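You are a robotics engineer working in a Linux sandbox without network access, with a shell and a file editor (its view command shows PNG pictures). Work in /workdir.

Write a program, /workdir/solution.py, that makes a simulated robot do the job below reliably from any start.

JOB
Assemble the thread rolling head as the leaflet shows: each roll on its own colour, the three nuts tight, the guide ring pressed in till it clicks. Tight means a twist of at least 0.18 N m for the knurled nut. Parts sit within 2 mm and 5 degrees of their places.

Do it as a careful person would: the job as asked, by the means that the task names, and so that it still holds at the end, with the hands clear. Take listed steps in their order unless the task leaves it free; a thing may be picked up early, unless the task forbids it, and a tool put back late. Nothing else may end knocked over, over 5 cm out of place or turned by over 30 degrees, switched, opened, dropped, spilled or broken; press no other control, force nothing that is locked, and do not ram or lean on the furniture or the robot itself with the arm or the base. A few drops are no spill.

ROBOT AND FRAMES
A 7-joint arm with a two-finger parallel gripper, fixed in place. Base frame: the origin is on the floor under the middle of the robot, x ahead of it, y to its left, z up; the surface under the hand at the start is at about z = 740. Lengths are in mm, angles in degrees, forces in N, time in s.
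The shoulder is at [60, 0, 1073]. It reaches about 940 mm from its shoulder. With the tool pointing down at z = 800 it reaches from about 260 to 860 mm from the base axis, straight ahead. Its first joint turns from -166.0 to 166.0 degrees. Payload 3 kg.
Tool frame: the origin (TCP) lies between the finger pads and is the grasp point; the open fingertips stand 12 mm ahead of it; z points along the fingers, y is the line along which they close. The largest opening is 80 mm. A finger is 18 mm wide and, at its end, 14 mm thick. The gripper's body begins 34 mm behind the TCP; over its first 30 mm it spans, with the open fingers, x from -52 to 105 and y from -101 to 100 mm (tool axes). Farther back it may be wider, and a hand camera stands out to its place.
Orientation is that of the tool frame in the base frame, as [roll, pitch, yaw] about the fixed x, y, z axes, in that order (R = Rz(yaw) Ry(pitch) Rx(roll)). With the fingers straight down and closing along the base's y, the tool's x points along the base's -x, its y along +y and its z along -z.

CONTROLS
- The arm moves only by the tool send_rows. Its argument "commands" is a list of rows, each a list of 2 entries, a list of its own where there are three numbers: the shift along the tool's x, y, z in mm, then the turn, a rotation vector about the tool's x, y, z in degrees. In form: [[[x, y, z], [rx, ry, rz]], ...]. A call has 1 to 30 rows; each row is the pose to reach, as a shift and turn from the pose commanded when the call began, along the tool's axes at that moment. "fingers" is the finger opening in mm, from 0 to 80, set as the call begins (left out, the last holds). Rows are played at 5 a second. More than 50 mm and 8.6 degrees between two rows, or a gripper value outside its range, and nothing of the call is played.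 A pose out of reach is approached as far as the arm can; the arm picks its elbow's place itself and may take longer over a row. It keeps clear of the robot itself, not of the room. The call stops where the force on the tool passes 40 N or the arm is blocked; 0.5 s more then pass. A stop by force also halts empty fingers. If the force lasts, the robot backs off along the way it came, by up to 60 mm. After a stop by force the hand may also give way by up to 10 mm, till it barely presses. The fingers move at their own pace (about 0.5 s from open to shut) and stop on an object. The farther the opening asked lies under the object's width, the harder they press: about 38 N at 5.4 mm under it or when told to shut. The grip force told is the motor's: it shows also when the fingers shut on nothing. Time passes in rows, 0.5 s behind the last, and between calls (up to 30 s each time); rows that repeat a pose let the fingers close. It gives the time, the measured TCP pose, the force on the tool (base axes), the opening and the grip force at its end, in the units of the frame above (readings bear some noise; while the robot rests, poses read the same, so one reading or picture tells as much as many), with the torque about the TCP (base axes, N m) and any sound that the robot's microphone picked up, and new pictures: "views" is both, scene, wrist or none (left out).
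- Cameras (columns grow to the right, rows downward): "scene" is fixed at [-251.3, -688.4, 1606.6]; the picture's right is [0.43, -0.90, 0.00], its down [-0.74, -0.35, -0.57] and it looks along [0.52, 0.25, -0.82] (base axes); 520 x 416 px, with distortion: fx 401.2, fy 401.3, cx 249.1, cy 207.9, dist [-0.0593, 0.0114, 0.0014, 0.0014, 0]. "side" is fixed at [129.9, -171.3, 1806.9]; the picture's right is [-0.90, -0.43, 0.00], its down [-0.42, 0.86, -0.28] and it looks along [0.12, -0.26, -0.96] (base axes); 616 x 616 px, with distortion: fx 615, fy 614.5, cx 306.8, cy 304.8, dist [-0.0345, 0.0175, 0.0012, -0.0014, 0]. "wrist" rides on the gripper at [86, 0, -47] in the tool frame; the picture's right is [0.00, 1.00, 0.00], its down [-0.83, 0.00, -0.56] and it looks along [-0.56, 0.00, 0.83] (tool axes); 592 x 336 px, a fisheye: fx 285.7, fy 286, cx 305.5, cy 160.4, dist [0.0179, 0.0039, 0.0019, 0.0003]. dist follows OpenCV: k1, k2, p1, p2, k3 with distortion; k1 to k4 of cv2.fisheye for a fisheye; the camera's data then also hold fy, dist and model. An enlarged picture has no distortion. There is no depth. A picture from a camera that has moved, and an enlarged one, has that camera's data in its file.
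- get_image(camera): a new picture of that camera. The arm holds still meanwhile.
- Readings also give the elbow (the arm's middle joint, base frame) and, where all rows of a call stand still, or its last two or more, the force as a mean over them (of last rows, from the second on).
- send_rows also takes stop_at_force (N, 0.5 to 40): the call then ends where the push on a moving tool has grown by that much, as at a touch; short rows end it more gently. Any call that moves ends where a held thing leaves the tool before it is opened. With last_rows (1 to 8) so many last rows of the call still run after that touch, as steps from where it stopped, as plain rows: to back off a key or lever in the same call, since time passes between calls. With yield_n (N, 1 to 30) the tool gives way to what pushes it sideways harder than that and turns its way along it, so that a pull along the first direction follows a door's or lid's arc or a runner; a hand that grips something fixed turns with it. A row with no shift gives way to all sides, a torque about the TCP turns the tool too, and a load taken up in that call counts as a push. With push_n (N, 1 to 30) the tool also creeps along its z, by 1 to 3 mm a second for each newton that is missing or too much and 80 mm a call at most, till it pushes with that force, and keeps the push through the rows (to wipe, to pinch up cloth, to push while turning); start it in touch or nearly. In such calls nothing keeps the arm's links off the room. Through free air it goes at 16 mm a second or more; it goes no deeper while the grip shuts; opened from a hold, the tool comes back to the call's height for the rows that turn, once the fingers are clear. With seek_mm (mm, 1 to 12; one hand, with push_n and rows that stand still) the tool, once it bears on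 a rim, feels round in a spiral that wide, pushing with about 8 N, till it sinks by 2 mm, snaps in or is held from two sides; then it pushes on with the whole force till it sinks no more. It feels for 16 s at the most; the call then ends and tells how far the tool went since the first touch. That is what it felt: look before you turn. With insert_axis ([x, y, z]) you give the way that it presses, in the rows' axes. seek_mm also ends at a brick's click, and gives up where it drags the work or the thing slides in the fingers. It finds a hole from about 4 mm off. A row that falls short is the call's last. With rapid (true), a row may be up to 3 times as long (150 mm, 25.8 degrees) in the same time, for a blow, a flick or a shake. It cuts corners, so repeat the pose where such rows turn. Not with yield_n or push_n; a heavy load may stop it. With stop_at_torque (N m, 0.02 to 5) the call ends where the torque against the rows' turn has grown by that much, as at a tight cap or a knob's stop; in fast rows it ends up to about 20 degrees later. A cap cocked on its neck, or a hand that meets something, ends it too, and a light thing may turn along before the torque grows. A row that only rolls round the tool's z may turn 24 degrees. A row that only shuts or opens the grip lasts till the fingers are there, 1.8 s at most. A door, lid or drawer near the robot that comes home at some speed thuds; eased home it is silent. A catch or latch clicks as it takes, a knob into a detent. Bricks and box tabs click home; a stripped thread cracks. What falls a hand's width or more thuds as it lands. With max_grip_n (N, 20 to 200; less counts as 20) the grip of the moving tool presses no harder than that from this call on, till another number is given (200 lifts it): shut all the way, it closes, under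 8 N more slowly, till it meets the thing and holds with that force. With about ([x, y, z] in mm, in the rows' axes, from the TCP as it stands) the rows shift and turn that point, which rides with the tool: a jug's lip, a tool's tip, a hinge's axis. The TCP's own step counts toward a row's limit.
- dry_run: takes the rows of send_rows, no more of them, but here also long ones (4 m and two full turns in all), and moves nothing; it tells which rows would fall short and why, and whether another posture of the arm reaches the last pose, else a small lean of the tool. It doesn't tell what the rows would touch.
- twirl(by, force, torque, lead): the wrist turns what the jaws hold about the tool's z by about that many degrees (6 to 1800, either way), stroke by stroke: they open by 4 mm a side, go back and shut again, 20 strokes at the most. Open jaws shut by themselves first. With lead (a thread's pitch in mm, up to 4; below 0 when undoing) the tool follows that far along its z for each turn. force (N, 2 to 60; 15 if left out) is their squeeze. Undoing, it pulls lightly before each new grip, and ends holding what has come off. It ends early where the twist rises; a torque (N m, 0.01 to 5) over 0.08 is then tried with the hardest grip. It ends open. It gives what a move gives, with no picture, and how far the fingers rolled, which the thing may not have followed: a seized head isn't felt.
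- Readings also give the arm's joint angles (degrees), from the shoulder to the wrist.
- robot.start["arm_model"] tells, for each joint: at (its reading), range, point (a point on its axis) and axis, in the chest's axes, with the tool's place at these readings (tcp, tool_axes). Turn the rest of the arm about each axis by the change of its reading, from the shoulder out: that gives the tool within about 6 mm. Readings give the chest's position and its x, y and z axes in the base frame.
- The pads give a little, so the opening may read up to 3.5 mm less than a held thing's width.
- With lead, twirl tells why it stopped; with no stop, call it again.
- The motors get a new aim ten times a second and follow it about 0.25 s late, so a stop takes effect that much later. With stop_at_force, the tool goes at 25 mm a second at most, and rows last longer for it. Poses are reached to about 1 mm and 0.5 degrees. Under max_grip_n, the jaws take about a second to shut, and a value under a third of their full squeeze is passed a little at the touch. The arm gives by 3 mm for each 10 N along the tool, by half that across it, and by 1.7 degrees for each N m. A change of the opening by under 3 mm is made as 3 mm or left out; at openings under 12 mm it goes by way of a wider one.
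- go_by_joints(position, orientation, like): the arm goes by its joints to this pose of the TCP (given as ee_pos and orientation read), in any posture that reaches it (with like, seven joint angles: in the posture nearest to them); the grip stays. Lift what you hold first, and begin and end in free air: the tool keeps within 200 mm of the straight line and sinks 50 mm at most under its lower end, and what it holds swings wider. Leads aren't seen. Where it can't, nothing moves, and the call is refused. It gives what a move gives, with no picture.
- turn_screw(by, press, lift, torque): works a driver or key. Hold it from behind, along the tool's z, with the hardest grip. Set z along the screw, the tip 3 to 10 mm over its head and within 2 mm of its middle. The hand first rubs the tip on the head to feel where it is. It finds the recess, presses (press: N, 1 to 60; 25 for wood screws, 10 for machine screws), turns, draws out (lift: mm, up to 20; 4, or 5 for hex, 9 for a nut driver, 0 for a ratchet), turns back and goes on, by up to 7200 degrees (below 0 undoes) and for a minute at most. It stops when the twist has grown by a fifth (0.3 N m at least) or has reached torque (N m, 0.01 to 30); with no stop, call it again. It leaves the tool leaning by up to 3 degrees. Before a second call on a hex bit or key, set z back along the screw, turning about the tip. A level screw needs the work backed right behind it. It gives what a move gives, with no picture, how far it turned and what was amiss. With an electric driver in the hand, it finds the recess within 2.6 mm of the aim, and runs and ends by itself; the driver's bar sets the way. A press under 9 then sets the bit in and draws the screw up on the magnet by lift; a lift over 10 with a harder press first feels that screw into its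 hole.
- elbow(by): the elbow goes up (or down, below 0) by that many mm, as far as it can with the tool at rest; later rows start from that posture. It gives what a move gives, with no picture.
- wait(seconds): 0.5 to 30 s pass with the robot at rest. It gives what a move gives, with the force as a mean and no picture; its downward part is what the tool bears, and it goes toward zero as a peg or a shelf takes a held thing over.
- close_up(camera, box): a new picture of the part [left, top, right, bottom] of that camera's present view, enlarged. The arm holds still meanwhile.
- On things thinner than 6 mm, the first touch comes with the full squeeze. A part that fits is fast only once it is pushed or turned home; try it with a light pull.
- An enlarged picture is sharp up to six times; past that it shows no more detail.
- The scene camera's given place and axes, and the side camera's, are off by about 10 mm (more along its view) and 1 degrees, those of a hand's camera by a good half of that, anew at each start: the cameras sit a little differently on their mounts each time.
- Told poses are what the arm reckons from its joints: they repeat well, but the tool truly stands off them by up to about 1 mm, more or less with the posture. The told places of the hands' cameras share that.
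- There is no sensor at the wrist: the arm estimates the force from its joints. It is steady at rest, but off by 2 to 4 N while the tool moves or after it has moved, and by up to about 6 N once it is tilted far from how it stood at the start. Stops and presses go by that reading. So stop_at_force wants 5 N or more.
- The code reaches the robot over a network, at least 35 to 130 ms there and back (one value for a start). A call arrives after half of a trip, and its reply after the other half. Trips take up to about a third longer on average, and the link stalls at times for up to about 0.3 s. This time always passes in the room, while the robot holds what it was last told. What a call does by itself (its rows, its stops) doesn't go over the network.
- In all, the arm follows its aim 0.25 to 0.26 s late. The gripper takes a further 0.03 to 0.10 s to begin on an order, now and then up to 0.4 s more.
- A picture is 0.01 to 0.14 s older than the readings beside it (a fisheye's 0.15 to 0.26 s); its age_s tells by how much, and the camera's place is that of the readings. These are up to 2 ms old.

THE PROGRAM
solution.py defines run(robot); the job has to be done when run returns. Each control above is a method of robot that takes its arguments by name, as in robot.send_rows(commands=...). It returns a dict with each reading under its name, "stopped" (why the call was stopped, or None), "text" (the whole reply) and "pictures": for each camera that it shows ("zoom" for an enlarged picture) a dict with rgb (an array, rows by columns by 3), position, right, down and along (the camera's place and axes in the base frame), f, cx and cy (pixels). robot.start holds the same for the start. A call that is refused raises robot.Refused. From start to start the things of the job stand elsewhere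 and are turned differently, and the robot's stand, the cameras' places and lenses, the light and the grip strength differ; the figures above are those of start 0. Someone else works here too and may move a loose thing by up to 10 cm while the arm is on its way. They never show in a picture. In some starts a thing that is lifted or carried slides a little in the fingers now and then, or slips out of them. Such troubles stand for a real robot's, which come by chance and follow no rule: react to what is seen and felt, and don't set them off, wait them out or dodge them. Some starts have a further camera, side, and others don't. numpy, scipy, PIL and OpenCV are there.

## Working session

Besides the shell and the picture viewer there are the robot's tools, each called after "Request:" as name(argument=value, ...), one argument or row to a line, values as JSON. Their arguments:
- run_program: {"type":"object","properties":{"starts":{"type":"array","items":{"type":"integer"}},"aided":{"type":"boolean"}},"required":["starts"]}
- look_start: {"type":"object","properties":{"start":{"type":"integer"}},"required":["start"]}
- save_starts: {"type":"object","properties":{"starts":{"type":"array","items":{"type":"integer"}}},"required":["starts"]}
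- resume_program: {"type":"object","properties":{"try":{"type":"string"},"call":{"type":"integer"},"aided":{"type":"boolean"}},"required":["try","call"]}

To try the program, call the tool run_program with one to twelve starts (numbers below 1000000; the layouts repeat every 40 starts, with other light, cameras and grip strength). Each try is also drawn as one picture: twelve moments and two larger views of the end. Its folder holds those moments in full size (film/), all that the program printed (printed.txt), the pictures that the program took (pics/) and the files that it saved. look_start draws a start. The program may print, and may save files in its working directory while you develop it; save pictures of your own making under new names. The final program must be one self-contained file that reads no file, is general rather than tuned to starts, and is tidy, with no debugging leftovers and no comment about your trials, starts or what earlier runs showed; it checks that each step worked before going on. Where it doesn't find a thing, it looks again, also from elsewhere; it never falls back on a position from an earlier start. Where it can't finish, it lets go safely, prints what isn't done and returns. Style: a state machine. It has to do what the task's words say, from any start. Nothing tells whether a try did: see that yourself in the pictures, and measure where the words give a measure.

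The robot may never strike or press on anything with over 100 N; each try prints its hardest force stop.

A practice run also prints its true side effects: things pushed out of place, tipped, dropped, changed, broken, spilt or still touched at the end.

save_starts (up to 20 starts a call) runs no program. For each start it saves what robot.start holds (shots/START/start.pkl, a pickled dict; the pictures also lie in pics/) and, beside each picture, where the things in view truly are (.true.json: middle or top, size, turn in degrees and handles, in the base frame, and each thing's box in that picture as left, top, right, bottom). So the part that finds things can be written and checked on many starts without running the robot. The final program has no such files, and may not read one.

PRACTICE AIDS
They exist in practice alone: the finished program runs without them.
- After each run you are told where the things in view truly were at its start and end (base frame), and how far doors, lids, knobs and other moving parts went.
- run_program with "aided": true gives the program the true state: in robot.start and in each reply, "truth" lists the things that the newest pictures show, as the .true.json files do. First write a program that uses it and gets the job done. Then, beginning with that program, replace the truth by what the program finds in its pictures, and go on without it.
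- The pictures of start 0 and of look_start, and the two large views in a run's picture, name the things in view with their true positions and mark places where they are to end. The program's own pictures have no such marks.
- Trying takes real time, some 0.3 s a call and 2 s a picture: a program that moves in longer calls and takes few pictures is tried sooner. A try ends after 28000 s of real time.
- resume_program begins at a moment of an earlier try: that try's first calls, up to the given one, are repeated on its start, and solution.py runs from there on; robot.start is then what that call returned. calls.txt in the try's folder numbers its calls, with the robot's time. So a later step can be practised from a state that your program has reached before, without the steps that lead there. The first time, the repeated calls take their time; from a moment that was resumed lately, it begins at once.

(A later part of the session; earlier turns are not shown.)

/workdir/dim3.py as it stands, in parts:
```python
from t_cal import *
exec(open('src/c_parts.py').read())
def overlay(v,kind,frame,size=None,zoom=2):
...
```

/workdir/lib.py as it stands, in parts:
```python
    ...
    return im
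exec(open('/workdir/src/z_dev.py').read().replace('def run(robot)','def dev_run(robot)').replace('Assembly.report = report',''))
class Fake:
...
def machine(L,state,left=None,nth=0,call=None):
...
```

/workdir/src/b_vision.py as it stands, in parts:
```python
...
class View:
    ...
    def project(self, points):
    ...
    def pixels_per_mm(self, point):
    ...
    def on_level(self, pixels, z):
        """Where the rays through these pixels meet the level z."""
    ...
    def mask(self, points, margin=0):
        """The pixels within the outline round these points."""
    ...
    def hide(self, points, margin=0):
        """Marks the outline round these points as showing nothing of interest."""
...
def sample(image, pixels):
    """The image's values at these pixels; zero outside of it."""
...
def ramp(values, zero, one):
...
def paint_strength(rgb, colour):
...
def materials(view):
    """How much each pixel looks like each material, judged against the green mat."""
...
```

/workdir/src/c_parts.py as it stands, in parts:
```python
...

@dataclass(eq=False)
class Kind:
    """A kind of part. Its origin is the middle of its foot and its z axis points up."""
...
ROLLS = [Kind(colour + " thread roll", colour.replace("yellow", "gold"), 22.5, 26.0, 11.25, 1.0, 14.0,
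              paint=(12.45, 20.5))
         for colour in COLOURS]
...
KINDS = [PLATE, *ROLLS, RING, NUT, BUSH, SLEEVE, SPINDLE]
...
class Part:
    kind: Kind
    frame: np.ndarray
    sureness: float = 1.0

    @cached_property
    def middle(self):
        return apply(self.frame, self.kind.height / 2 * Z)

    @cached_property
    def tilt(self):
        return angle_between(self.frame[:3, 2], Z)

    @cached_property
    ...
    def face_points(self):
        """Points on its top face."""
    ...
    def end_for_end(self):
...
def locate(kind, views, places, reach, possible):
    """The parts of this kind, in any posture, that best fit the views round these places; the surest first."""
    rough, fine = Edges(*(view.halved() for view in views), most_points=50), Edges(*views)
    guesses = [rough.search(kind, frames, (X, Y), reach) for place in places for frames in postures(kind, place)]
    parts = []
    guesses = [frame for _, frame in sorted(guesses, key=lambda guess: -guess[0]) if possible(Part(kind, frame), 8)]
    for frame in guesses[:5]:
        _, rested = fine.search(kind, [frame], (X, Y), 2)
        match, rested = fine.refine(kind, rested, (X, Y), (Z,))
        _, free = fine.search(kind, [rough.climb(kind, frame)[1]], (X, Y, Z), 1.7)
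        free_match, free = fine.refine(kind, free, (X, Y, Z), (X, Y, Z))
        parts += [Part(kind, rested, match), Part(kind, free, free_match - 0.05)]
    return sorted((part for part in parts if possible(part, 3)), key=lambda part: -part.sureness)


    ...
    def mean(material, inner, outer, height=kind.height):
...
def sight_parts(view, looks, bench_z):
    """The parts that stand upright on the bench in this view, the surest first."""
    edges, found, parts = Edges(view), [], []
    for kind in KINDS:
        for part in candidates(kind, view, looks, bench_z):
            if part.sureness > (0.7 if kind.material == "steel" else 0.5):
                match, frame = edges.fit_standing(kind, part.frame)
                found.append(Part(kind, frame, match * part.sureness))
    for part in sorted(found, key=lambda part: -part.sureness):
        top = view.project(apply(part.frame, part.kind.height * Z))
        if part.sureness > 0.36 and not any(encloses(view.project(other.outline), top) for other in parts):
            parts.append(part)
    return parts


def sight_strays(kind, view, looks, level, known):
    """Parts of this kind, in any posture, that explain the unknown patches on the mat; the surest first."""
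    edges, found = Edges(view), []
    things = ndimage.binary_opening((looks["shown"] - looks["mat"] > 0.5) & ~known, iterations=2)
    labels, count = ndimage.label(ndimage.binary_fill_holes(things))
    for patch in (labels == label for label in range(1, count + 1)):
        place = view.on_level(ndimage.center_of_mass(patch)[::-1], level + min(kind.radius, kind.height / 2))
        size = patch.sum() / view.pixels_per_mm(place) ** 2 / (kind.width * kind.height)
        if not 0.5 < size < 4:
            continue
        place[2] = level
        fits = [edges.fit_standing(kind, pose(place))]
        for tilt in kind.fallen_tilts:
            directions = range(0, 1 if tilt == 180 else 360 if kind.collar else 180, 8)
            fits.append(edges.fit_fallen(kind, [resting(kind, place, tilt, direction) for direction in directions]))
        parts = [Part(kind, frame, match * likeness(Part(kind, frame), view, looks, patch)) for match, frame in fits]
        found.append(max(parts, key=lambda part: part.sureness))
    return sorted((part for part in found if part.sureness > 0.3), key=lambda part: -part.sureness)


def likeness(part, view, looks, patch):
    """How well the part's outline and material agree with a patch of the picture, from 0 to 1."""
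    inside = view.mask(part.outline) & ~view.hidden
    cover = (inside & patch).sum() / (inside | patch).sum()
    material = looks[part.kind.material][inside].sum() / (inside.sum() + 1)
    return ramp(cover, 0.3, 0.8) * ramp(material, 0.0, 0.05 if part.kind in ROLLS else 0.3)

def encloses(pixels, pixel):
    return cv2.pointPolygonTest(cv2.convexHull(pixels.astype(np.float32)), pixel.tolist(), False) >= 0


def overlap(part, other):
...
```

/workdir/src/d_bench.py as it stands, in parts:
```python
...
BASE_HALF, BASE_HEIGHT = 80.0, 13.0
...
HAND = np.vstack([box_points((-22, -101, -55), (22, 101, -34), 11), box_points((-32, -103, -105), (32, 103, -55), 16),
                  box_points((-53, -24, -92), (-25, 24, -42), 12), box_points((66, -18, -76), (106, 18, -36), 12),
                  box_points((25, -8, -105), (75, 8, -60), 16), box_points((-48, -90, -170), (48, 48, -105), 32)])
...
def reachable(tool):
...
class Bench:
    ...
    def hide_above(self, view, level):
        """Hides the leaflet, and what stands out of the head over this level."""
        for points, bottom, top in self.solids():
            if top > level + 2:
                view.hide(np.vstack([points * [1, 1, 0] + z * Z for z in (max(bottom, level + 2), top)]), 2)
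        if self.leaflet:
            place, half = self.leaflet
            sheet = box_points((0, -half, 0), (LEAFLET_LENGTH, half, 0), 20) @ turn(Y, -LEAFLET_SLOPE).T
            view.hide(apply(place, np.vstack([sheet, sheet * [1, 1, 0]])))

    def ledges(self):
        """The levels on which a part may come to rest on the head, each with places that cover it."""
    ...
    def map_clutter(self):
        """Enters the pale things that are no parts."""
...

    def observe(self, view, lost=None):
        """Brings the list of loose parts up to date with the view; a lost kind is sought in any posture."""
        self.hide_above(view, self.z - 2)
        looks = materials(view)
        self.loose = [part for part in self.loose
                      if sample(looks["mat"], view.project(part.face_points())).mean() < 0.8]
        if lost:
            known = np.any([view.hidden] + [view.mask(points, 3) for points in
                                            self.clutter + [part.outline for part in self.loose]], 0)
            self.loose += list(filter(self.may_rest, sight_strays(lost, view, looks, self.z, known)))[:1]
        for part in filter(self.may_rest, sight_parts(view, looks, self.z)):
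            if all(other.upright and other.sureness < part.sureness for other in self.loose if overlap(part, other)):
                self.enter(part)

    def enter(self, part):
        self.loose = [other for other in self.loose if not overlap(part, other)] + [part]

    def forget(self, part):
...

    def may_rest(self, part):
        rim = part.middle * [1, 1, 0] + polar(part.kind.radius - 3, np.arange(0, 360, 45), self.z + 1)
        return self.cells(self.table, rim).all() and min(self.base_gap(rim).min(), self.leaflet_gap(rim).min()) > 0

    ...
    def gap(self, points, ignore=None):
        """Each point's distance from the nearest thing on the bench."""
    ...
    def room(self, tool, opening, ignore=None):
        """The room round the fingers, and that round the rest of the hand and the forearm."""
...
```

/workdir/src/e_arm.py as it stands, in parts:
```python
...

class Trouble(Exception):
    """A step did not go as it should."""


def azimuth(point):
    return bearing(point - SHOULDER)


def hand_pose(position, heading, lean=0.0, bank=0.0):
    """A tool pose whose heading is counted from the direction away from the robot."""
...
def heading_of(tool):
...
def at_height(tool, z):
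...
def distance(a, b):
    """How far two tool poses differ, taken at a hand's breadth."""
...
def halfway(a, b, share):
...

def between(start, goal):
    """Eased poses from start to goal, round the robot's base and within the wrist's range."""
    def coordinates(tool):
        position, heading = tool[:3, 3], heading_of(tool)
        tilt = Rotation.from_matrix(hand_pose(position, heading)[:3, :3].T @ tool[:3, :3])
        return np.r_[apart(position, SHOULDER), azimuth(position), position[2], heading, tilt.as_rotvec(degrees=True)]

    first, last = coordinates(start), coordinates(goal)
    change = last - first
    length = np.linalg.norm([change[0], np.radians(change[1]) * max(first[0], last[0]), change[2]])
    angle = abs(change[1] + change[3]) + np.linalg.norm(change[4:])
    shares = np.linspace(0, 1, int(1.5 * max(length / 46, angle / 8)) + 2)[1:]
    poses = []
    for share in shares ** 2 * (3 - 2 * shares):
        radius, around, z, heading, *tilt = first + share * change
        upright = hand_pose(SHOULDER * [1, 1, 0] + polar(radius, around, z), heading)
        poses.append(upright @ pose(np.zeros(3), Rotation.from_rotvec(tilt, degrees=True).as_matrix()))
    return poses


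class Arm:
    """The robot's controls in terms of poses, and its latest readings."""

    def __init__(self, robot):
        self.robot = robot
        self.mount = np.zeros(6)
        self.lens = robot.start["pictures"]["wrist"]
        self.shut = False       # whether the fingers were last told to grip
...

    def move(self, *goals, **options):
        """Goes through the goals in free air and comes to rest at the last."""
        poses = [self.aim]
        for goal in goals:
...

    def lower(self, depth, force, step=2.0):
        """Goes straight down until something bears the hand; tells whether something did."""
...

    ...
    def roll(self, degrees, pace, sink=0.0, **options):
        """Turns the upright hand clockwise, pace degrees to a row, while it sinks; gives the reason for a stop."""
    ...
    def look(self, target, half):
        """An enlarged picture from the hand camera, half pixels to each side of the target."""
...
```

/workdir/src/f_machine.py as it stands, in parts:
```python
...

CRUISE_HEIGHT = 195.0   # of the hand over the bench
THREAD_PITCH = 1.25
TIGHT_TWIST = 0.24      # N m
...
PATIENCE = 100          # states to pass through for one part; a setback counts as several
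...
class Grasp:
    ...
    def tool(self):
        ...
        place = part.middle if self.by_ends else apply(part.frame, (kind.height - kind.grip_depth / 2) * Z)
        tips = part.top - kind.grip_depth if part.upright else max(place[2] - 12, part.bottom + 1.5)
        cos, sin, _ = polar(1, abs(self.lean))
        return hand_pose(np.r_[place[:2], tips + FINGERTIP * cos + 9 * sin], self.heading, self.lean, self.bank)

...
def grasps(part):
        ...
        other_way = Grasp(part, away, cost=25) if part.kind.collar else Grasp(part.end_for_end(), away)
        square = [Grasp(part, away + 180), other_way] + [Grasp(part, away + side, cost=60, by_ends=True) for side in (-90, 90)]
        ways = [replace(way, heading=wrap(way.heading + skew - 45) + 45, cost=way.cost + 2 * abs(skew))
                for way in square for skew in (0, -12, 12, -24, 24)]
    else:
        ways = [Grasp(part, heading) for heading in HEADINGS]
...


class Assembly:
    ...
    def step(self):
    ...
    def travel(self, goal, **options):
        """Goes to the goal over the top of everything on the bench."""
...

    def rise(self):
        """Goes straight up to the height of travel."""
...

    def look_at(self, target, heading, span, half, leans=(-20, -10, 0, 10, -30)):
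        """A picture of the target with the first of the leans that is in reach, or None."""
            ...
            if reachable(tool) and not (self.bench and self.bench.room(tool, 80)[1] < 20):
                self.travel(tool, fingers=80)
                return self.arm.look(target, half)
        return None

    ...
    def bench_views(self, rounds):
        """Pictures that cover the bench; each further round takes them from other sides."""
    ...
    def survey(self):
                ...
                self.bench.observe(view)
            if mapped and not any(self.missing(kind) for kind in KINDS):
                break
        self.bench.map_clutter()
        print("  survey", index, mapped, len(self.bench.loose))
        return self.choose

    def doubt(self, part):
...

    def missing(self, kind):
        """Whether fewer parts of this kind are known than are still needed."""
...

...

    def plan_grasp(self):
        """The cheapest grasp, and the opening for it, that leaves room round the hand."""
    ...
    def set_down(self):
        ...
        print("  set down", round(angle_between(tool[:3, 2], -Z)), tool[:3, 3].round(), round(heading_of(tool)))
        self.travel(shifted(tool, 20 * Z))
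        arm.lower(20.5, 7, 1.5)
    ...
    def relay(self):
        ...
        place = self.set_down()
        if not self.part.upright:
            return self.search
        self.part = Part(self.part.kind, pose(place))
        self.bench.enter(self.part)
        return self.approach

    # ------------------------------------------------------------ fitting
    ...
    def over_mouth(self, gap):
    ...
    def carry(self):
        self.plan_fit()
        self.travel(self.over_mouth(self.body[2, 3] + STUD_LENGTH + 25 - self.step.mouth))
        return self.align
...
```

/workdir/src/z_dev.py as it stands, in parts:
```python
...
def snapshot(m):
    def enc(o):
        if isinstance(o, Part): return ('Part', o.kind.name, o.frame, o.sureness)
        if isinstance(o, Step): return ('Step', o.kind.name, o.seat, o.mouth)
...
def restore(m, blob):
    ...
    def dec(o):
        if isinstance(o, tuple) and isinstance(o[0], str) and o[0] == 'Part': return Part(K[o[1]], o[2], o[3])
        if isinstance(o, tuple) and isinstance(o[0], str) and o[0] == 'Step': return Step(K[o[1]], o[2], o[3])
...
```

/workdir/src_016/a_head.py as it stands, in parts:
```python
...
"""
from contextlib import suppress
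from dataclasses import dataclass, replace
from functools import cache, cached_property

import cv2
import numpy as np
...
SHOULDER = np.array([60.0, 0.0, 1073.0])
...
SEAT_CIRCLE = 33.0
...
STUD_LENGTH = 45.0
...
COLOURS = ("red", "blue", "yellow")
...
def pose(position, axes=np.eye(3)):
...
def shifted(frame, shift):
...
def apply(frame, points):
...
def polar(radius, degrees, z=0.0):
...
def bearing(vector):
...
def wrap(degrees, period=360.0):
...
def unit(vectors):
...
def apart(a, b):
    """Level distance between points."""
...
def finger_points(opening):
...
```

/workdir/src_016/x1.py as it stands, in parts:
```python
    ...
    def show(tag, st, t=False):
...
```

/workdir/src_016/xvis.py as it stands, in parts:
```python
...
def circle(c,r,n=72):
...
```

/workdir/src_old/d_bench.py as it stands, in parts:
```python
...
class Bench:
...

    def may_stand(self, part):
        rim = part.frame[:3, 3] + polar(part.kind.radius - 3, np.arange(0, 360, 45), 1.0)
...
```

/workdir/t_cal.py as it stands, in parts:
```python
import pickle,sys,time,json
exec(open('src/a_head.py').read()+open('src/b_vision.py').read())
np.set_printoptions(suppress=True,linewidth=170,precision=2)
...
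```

```bash
cd /workdir && tail -3 v/l0.txt | cut -c1-150; python3 - <<'E'
def edit(p):
    global s,path
    path=p; s=open(p).read()
def save(): open(path,'w').write(s)
def rep(a,b,cnt=1):
    global s
    assert s.count(a)>=1,a
    s=s.replace(a,b,cnt)
def cut(a,b,new):
    global s
    i=s.index(a); j=s.index(b,i); s=s[:i]+new+s[j:]

edit('src/a_head.py')
rep('from functools import cache, cached_property\n','from functools import cache, cached_property\nfrom itertools import islice\n')
save()

edit('src/c_parts.py')
rep("    sureness: float = 1.0\n","    sureness: float = 1.0\n    checked: bool = True    # whether its kind and posture are beyond doubt\n")
rep("found.append(Part(kind, frame, match * part.sureness))","found.append(Part(kind, frame, match * part.sureness, False))")
cut('def sight_strays','def encloses','''def sight_strays(kind, view, looks, level, known):
    """Guesses that a part of this kind is what makes an unknown patch on the mat."""
    things = ndimage.binary_opening((looks["shown"] - looks["mat"] > 0.5) & ~known, iterations=2)
    labels, count = ndimage.label(ndimage.binary_fill_holes(things))
    material = looks[kind.material] + looks["steel"] * (kind in ROLLS)
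    for patch in (labels == label for label in range(1, count + 1)):
        place = view.on_level(ndimage.center_of_mass(patch)[::-1], level + min(kind.radius, kind.height / 2))
        size = patch.sum() / view.pixels_per_mm(place) ** 2 / (kind.width * kind.height)
        surround = ndimage.binary_dilation(patch, iterations=5) & ~ndimage.binary_dilation(patch, iterations=2)
        if 0.25 < size < 4 and material[patch].mean() > 0.15 and looks["mat"][surround].mean() > 0.45:
            yield Part(kind, pose(np.r_[place[:2], level]), 0.3 * material[patch].mean() * min(size, 1), False)


def roll_by_paint(part, views):
    """The kind of roll whose colour the part's end faces show."""
    strengths = np.zeros(len(COLOURS))
    for view in views:
        for end in (part, part.end_for_end()):
            facing = max(unit(view.position - end.middle) @ end.frame[:3, 2] - 0.15, 0)
            paint = sample(view.rgb, view.project(end.face_points()))
            strengths += [facing * np.maximum(paint_strength(paint, colour), 0).sum() for colour in COLOURS]
    return ROLLS[strengths.argmax()] if strengths.any() else part.kind


''')
rep('''    """The parts of this kind, in any posture, that best fit the views round these places; the surest first."""''',
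    '''    """The part of this kind, in any possible posture, that the views show round these places, or None."""''')
rep('''    return sorted((part for part in parts if possible(part, 3)), key=lambda part: -part.sureness)
''','''    part = max((part for part in parts if possible(part, 3)), key=lambda part: part.sureness, default=None)
    print("  locate", part and (round(part.sureness, 2), part.middle.round().tolist(), round(part.tilt)))
    if part is None or part.sureness < 0.5:
        return None
    return replace(part, kind=roll_by_paint(part, views)) if kind in ROLLS else part
''')
save()

edit('src/d_bench.py')
cut('    def observe','    def enter','''    def observe(self, view, lost=None):
        """Brings the list of loose parts up to date with the view, and with guesses at a lost kind of part."""
        self.hide_above(view, self.z - 2)
        looks = materials(view)
        self.loose = [part for part in self.loose
                      if sample(looks["mat"], view.project(part.face_points())).mean() < 0.8]
        for part in filter(self.may_stand, sight_parts(view, looks, self.z)):
            if all(not other.checked and other.sureness < part.sureness for other in self.loose if overlap(part, other)):
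                self.enter(part)
        if lost:
            known = np.any([view.hidden] + [view.mask(points, 3) for points in
                                            self.clutter + [part.outline for part in self.loose if part.checked]], 0)
            self.loose += [guess for guess in sight_strays(lost, view, looks, self.z, known)
                           if not any(overlap(guess, other) for other in self.loose if other.kind is lost)]

''')
rep('def may_rest','def may_stand')
save()

edit('src/e_arm.py')
rep('''def azimuth''','''class OutOfReach(Trouble):
    """The arm cannot take up a pose."""


def azimuth''')
cut('def between','class Arm','''def between(start, goal, via=()):
    """Eased poses from start to goal by way of some places, round the robot's base and within the wrist's range."""
    def attitude(tool):
        tilt = Rotation.from_matrix(hand_pose(tool[:3, 3], heading_of(tool))[:3, :3].T @ tool[:3, :3])
        return np.r_[heading_of(tool), tilt.as_rotvec(degrees=True)]

    def tool_at(share):
        radius, around, z = (np.interp(share * marks[-1], marks, column) for column in columns)
        heading, *tilt = first + share * (last - first)
        upright = hand_pose(SHOULDER * [1, 1, 0] + polar(radius, around, z), heading)
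        return upright @ pose(np.zeros(3), Rotation.from_rotvec(tilt, degrees=True).as_matrix())

    first, last = attitude(start), attitude(goal)
    places = np.array([start[:3, 3], *via, goal[:3, 3]])
    columns = apart(places, SHOULDER), [azimuth(place) for place in places], places[:, 2]
    marks = along_way(places)
    shares = np.linspace(0, 1, 3 * len(places))
    tools = np.array([tool_at(share) for share in shares])
    moves = np.linalg.inv(tools[:-1]) @ tools[1:]
    rows = np.maximum(np.linalg.norm(moves[:, :3, 3], axis=1) / ROW_LENGTH,
                      np.degrees(Rotation.from_matrix(moves[:, :3, :3]).magnitude()) / ROW_ANGLE)
    rows = np.r_[0, np.cumsum(rows + 1e-6)]
    times = np.linspace(0, 1, int(1.5 * rows[-1]) + 2)[1:]
    return [tool_at(share) for share in np.interp(rows[-1] * times ** 2 * (3 - 2 * times), rows, shares)]


def along_way(places):
    """How far each of the places lies from the first, by way of the others."""
    return np.r_[0, np.cumsum(np.linalg.norm(np.diff(places, axis=0), axis=1) + 1e-6)]


''')
rep('''class Trouble''','''ROW_LENGTH, ROW_ANGLE = 46.0, 7.8   # the most from one row to the next


class Trouble''')
cut('    def move(self','    def lower','''    def move(self, *goals, via=(), **options):
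        """Goes through the goals in free air and comes to rest at the last; via leads from the first to the second."""
        poses = [self.aim]
        for index, goal in enumerate(goals):
            if distance(poses[-1], goal) > 1.5 or goal is goals[-1]:
                poses += between(poses[-1], goal, via if index == 1 else ())
        stopped = self.play(poses[1:] + poses[-1:], **options)
        if stopped == "out of reach" or not stopped and distance(self.tool, goals[-1]) > 6:
            raise OutOfReach("the arm falls short")
        if stopped:
            raise Trouble(stopped)
        self.aim = halfway(self.aim, self.tool, 0.3)

''')
save()

edit('src/f_machine.py')
rep("CRUISE_HEIGHT = 195.0   # of the hand over the bench\n","""CRUISE_HEIGHT = 195.0   # of the empty hand over the bench
CARRY_HEIGHT = 112.0    # of the hand with a part, away from the head
BERTH = 150.0           # from the head's axis, for parts that are carried past it
""")
rep('''@dataclass
class Grasp''','''def ways_past(centre, start, goal):
    """Level ways from start to goal, as places close together: round the centre on either side, or else straight."""
    first, last = bearing(start - centre), bearing(goal - centre)
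    leave, enter = (np.degrees(np.arccos(min(BERTH / apart(end, centre), 0.87))) for end in (start, goal))
    sweeps = sorted((wrap(last - first), wrap(last - first) - 360 * np.sign(wrap(last - first))), key=abs)
    arcs = []
    if leave + enter < abs(sweeps[0]) and min(apart(start, centre), apart(goal, centre)) > SEAT_CIRCLE / 2:
        arcs = [centre + polar(BERTH, first + np.sign(sweep) * np.linspace(leave, abs(sweep) - enter, 12))
                for sweep in sweeps if abs(sweep) < 250]
    for arc in arcs + [()]:
        corners = np.array([start, *arc, goal]) * [1, 1, 0]
        marks = along_way(corners)
        steps = np.linspace(0, marks[-1], int(marks[-1] / 25) + 2)
        yield np.array([np.interp(steps, marks, column) for column in corners.T]).T


@dataclass
class Grasp''')
rep("""        tips = part.top - kind.grip_depth if part.upright else max(place[2] - 12, part.bottom + 1.5)
""","""        tips = max(part.top - kind.grip_depth if part.upright or self.by_ends else place[2] - 12, part.bottom + 1.5)
""")
rep("""        square = [Grasp(part, away + 180), other_way] + [Grasp(part, away + side, cost=60, by_ends=True) for side in (-90, 90)]
""","""        square = [Grasp(part, away + 180), other_way]
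        if abs(part.tilt - 90) < 16:
            square += [Grasp(part, away + side, cost=60, by_ends=True) for side in (-90, 90)]
""")
rep('''    def rise(self):''','''    def convey(self, goal):
        """Takes the held part to the goal: low over the bench and not across the head, where the way is clear."""
        bench, start, centre = self.bench, self.arm.aim, self.body[:3, 3]
        load = np.vstack([HAND, *finger_points(self.arm.width), Part(self.part.kind, self.held).outline])
        hang = max(tool[2, 3] - apply(tool, load)[:, 2].min() for tool in (start, goal))
        low, high = bench.z + CARRY_HEIGHT, centre[2] + STUD_LENGTH + 25 + hang
        for way in ways_past(centre, start[:3, 3], goal[:3, 3]):
            marks = along_way(way)
            to_head = abs(marks[:, None] - marks[apart(way, centre) < BERTH - 20]).min(1, initial=np.inf)
            way[:, 2] = low + (high - low) * ramp(to_head, 130, 10)
            ends = at_height(start, max(way[0, 2], start[2, 3])), at_height(goal, max(way[-1, 2], goal[2, 3]))
            if all(reachable(tool) and bench.gap(apply(tool, load)).min() > 12 and bench.room(tool, 0)[1] > 12
                   for tool in between(*ends, way[1:-1])):
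                print("  convey", round(marks[-1]), round(apart(start[:3, 3], goal[:3, 3])))
                return self.arm.move(*ends, goal, via=way[1:-1])
        print("  convey high")
        return self.travel(goal)

    def rise(self):''')
rep('''                self.travel(tool, fingers=80)
                return self.arm.look(target, half)
''','''                with suppress(OutOfReach):
                    self.travel(tool, fingers=80)
                    return self.arm.look(target, half)
''')
rep('''        self.bench.map_clutter()
''','''        self.bench.map_clutter()
''')
cut('            if mapped and not any','        self.bench.map_clutter()','''            if mapped and not any(self.missing(kind, self.bench.loose) for kind in KINDS):
                break
        self.bench.loose = [replace(part, checked=True) for part in self.bench.loose]
''')
cut('    def missing','    def plan_grasp','''    def missing(self, kind, parts):
        """Whether the parts hold fewer of this kind than are still needed."""
        return sum(part.kind is kind for part in parts) < sum(step.kind is kind for step in self.steps)

    def at_hand(self):
        """The parts that would do for the present step."""
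        return [part for part in self.bench.loose if part.kind is self.step.kind and part.checked]

    def views_round(self, place, headings, half, span=280):
        views = (self.look_at(place, heading, span, half, (0, -10, -20, 10, -30)) for heading in headings)
        return filter(None, views)

    def inspect(self, place):
        """Looks from three sides whether the part that is needed is at this place on the bench."""
        views = list(islice(self.views_round(place, (0, 75, -75, 35, -35, 150), 100), 3))
        for view in views:
            self.bench.hide_above(view, self.bench.z + BASE_HEIGHT)
        self.take_note(views, [place], 16)

    def take_note(self, views, places, reach):
        part = views and locate(self.step.kind, views, places, reach, self.bench.admits)
        if part:
            self.bench.enter(part)

    def scan_nearby(self, place):
        for view in self.views_round(place, np.roll((0, 120, -80), self.setbacks), 160, 330):
            yield self.bench.observe(view, self.step.kind)

    def scan_head(self):
        views = []
        for view in self.views_round(self.body[:3, 3] - 40 * Z, np.array([-90, 0, 90, 180]) + 20 * (self.setbacks % 3 - 1), 140):
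            views.append(view)
            self.bench.observe(view.copy(), self.step.kind)
        for level, places in self.bench.ledges():
            yield
            self.take_note([self.bench.hide_above(view.copy(), level) for view in views], places, 22)
        yield

    def scan_bench(self):
        for view in self.bench_views(range(3)):
            yield self.bench.observe(view, self.step.kind)

    def search(self):
        """Looks for a part that is not where it was thought to be: under the hand, on the head, all over the bench."""
        kind, place, inspected = self.step.kind, at_height(self.arm.tool, self.bench.z)[:3, 3], []
        scans = [self.scan_nearby(place), self.scan_head()][::-1 if apart(place, self.body[:3, 3]) < BERTH - 20 else 1]
        for _ in chain([None], *scans, self.scan_bench()):
            guesses = [part for part in self.bench.loose if part.kind is kind and not part.checked]
            for guess in sorted(guesses, key=lambda part: -part.sureness):
                self.bench.forget(guess)
                if self.missing(kind, self.at_hand()) and not any(apart(guess.middle, seen) < 12 for seen in inspected):
                    inspected.append(guess.middle)
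                    self.inspect(guess.frame[:3, 3])
            if not self.missing(kind, self.at_hand()):
                return self.choose
        if self.at_hand():
            return self.choose
        self.patience -= PATIENCE // 3
        raise Trouble(f"no {kind.name} is seen")

    # ------------------------------------------------------------ picking up

    def choose(self):
        if not self.at_hand():
            return self.search
        self.part = min(self.at_hand(),
                        key=lambda part: (self.doubt(part), not part.upright, apart(part.middle, self.body[:3, 3])))
        return self.approach

''')
rep("        self.travel(shifted(tool, 20 * Z))","        self.convey(shifted(tool, 20 * Z))")
rep("        self.travel(self.over_mouth(self.body","        self.convey(self.over_mouth(self.body")
rep("""        if not self.part.upright:
            return self.search
        self.part = Part(self.part.kind, pose(place))
        self.bench.enter(self.part)
        return self.approach
""","""        self.part = Part(self.part.kind, pose(place), checked=self.part.upright)
        self.bench.enter(self.part)
        return self.approach if self.part.checked else self.search
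""")
save()
edit('src/a_head.py'); rep('import islice','import chain, islice'); rep('from contextlib','from copy import deepcopy\nfrom contextlib'); s=s.replace('from copy import deepcopy\nfrom contextlib import suppress\n','from contextlib import suppress\nfrom copy import deepcopy\n'); save()
edit('src/f_machine.py'); s=s.replace('view.copy()','deepcopy(view)'); save()
edit('src/d_bench.py')
rep("""            view.hide(apply(place, np.vstack([sheet, sheet * [1, 1, 0]])))
""","""            view.hide(apply(place, np.vstack([sheet, sheet * [1, 1, 0]])))
        return view
""")
rep('''"""Hides the leaflet, and what stands out of the head over this level."""''','''"""Hides the leaflet, and what stands out of the head over this level; gives the view."""''')
save()
edit('src/z_dev.py')
rep("o.frame, o.sureness)","o.frame, o.sureness, o.checked)"); rep("Part(K[o[1]], o[2], o[3])","Part(K[o[1]], *o[2:])")
save()
E
cat > t_route.py <<'E'
from lib import *
import collections
C=collections.Counter(); im=np.full((900,1500,3),255,np.uint8)
for k,run in enumerate(sys.argv[1:]):
    L=load(run); o=np.array([250+500*(k%3),220+450*(k//3)])
    for i,s in enumerate(L['snaps']):
        if s[1]!='carry': continue
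        m=machine(L,'carry',call=s[0]); B=np.linalg.inv(m.body); got=[]
        def play(poses,**kw):
            P=np.array([m.arm.aim]+poses); d=np.linalg.inv(P[:-1])@P[1:]
            assert np.linalg.norm(d[:,:3,3],axis=1).max()<50 and np.degrees(Rotation.from_matrix(d[:,:3,:3]).magnitude()).max()<8.6
            got.extend(P); m.arm.tool=m.arm.aim=P[-1]
        m.arm.play=play; t=time.time()
        import io,contextlib
        with contextlib.redirect_stdout(io.StringIO()) as f: m.carry()
        C['high' if 'high' in f.getvalue() else 'low']+=1; C['rows']+=len(got); C['cpu']+=time.time()-t
        P=apply(B,np.array(got)[:,:3,3]); uv=(o+0.45*P[:,[1,0]]).astype(int)
        for a,b,z in zip(uv,uv[1:],P[1:,2]+70): cv2.line(im,tuple(a),tuple(b),(int(np.clip(255-(z-112)*3,0,255)),0,int(np.clip((z-112)*3,0,255))),1); cv2.circle(im,tuple(b),2,(0,0,0),-1)
    cv2.circle(im,tuple(o),int(66*.45),(0,160,0),1)
print(C); cv2.imwrite('v/a.png',im)
E
python3 t_route.py 016_start10 016_start11 016_start13 016_start14 016_start7 019_start44
```

```text
42 59 ad roll [0.18, 0.48] [ 0. -1. 22.] 90 | err,tilt (4, 102) 11s
44 59 ad roll [0.19, 0.78] [ 31. -39.  13.] 0 | err,tilt None 11s
46 59  sleeve [0.24, 0.7] [ 7. 58. 14.] 0 | err,tilt (0, 0) 9s
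Counter({'rows': 2156, 'low': 105, 'cpu': 45.36819672584534})
```

View /workdir/v/a.png

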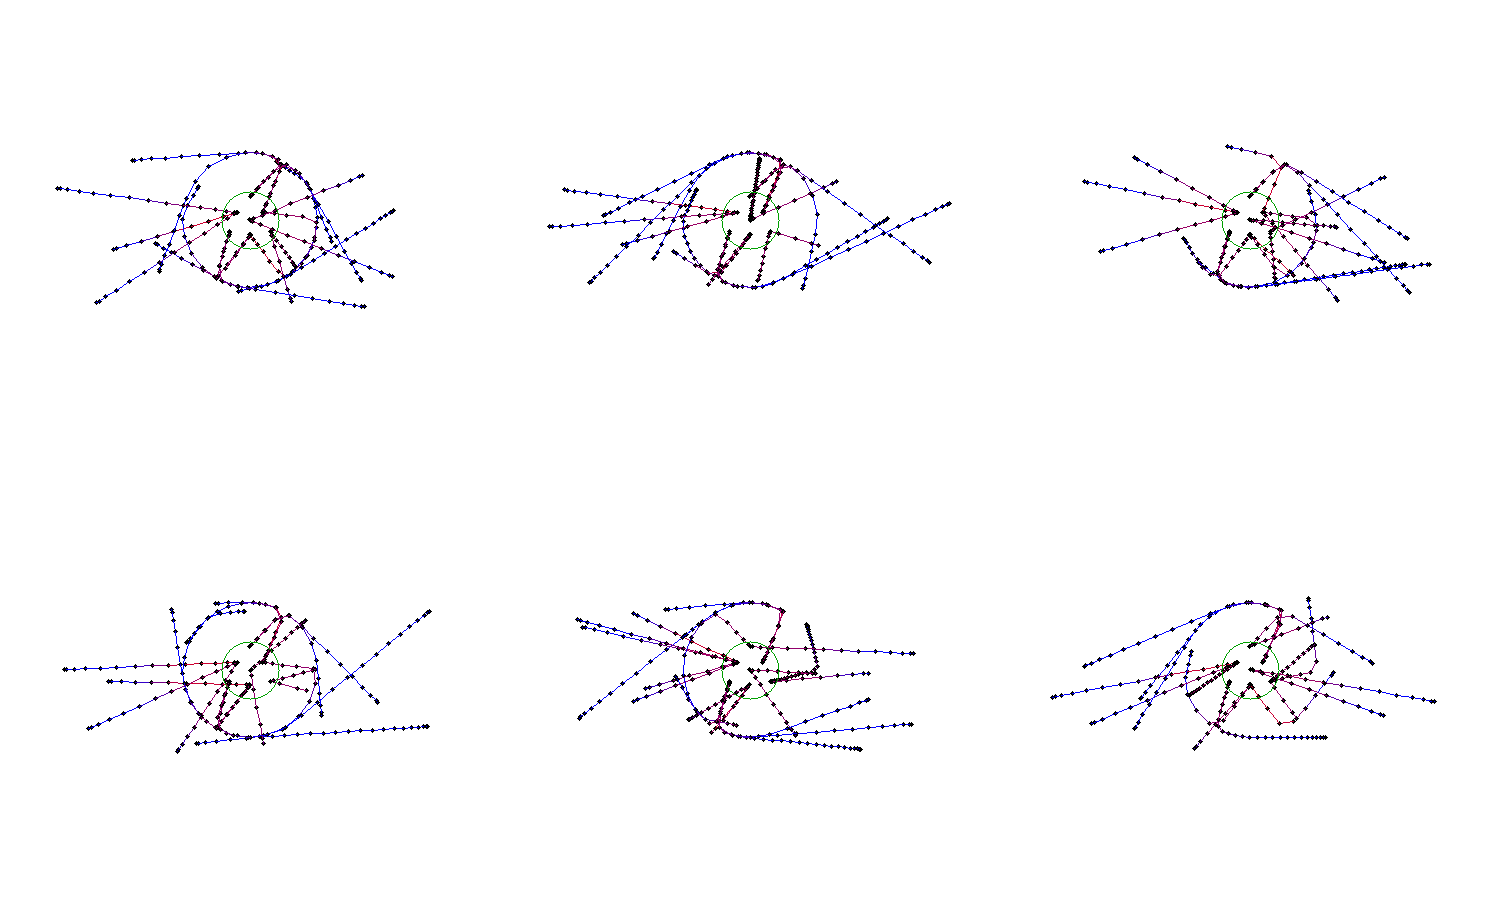

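```bash
cd /workdir && ls && wc -l src/*.py
```

```text
body.py
build.py
cal0.pkl
cal1.py
cal2.py
dim.py
dim2.py
dim3.py
dim4.py
drops.py
hand.py
kin.py
lib.py
mont.py
pics
res.py
runs
sh.py
shots
solution.py
src
src_016
src_old
start0
t_app.py
t_cal.py
t_chk.py
t_cmd.py
t_d.py
t_det.py
t_det2.py
t_det3.py
t_drop.py
t_hand.py
t_j.py
t_loc.py
t_room.py
t_route.py
t_show.py
t_stat.py
t_v.py
v
   111 src/a_head.py
   199 src/b_vision.py
   378 src/c_parts.py
   213 src/d_bench.py
   180 src/e_arm.py
   690 src/f_machine.py
    50 src/x1.py
    26 src/x2.py
    20 src/x3.py
    55 src/x_drop.py
     2 src/x_short.py
    50 src/xbase.py
    61 src/xvis.py
   111 src/z_dev.py
  2146 total
```

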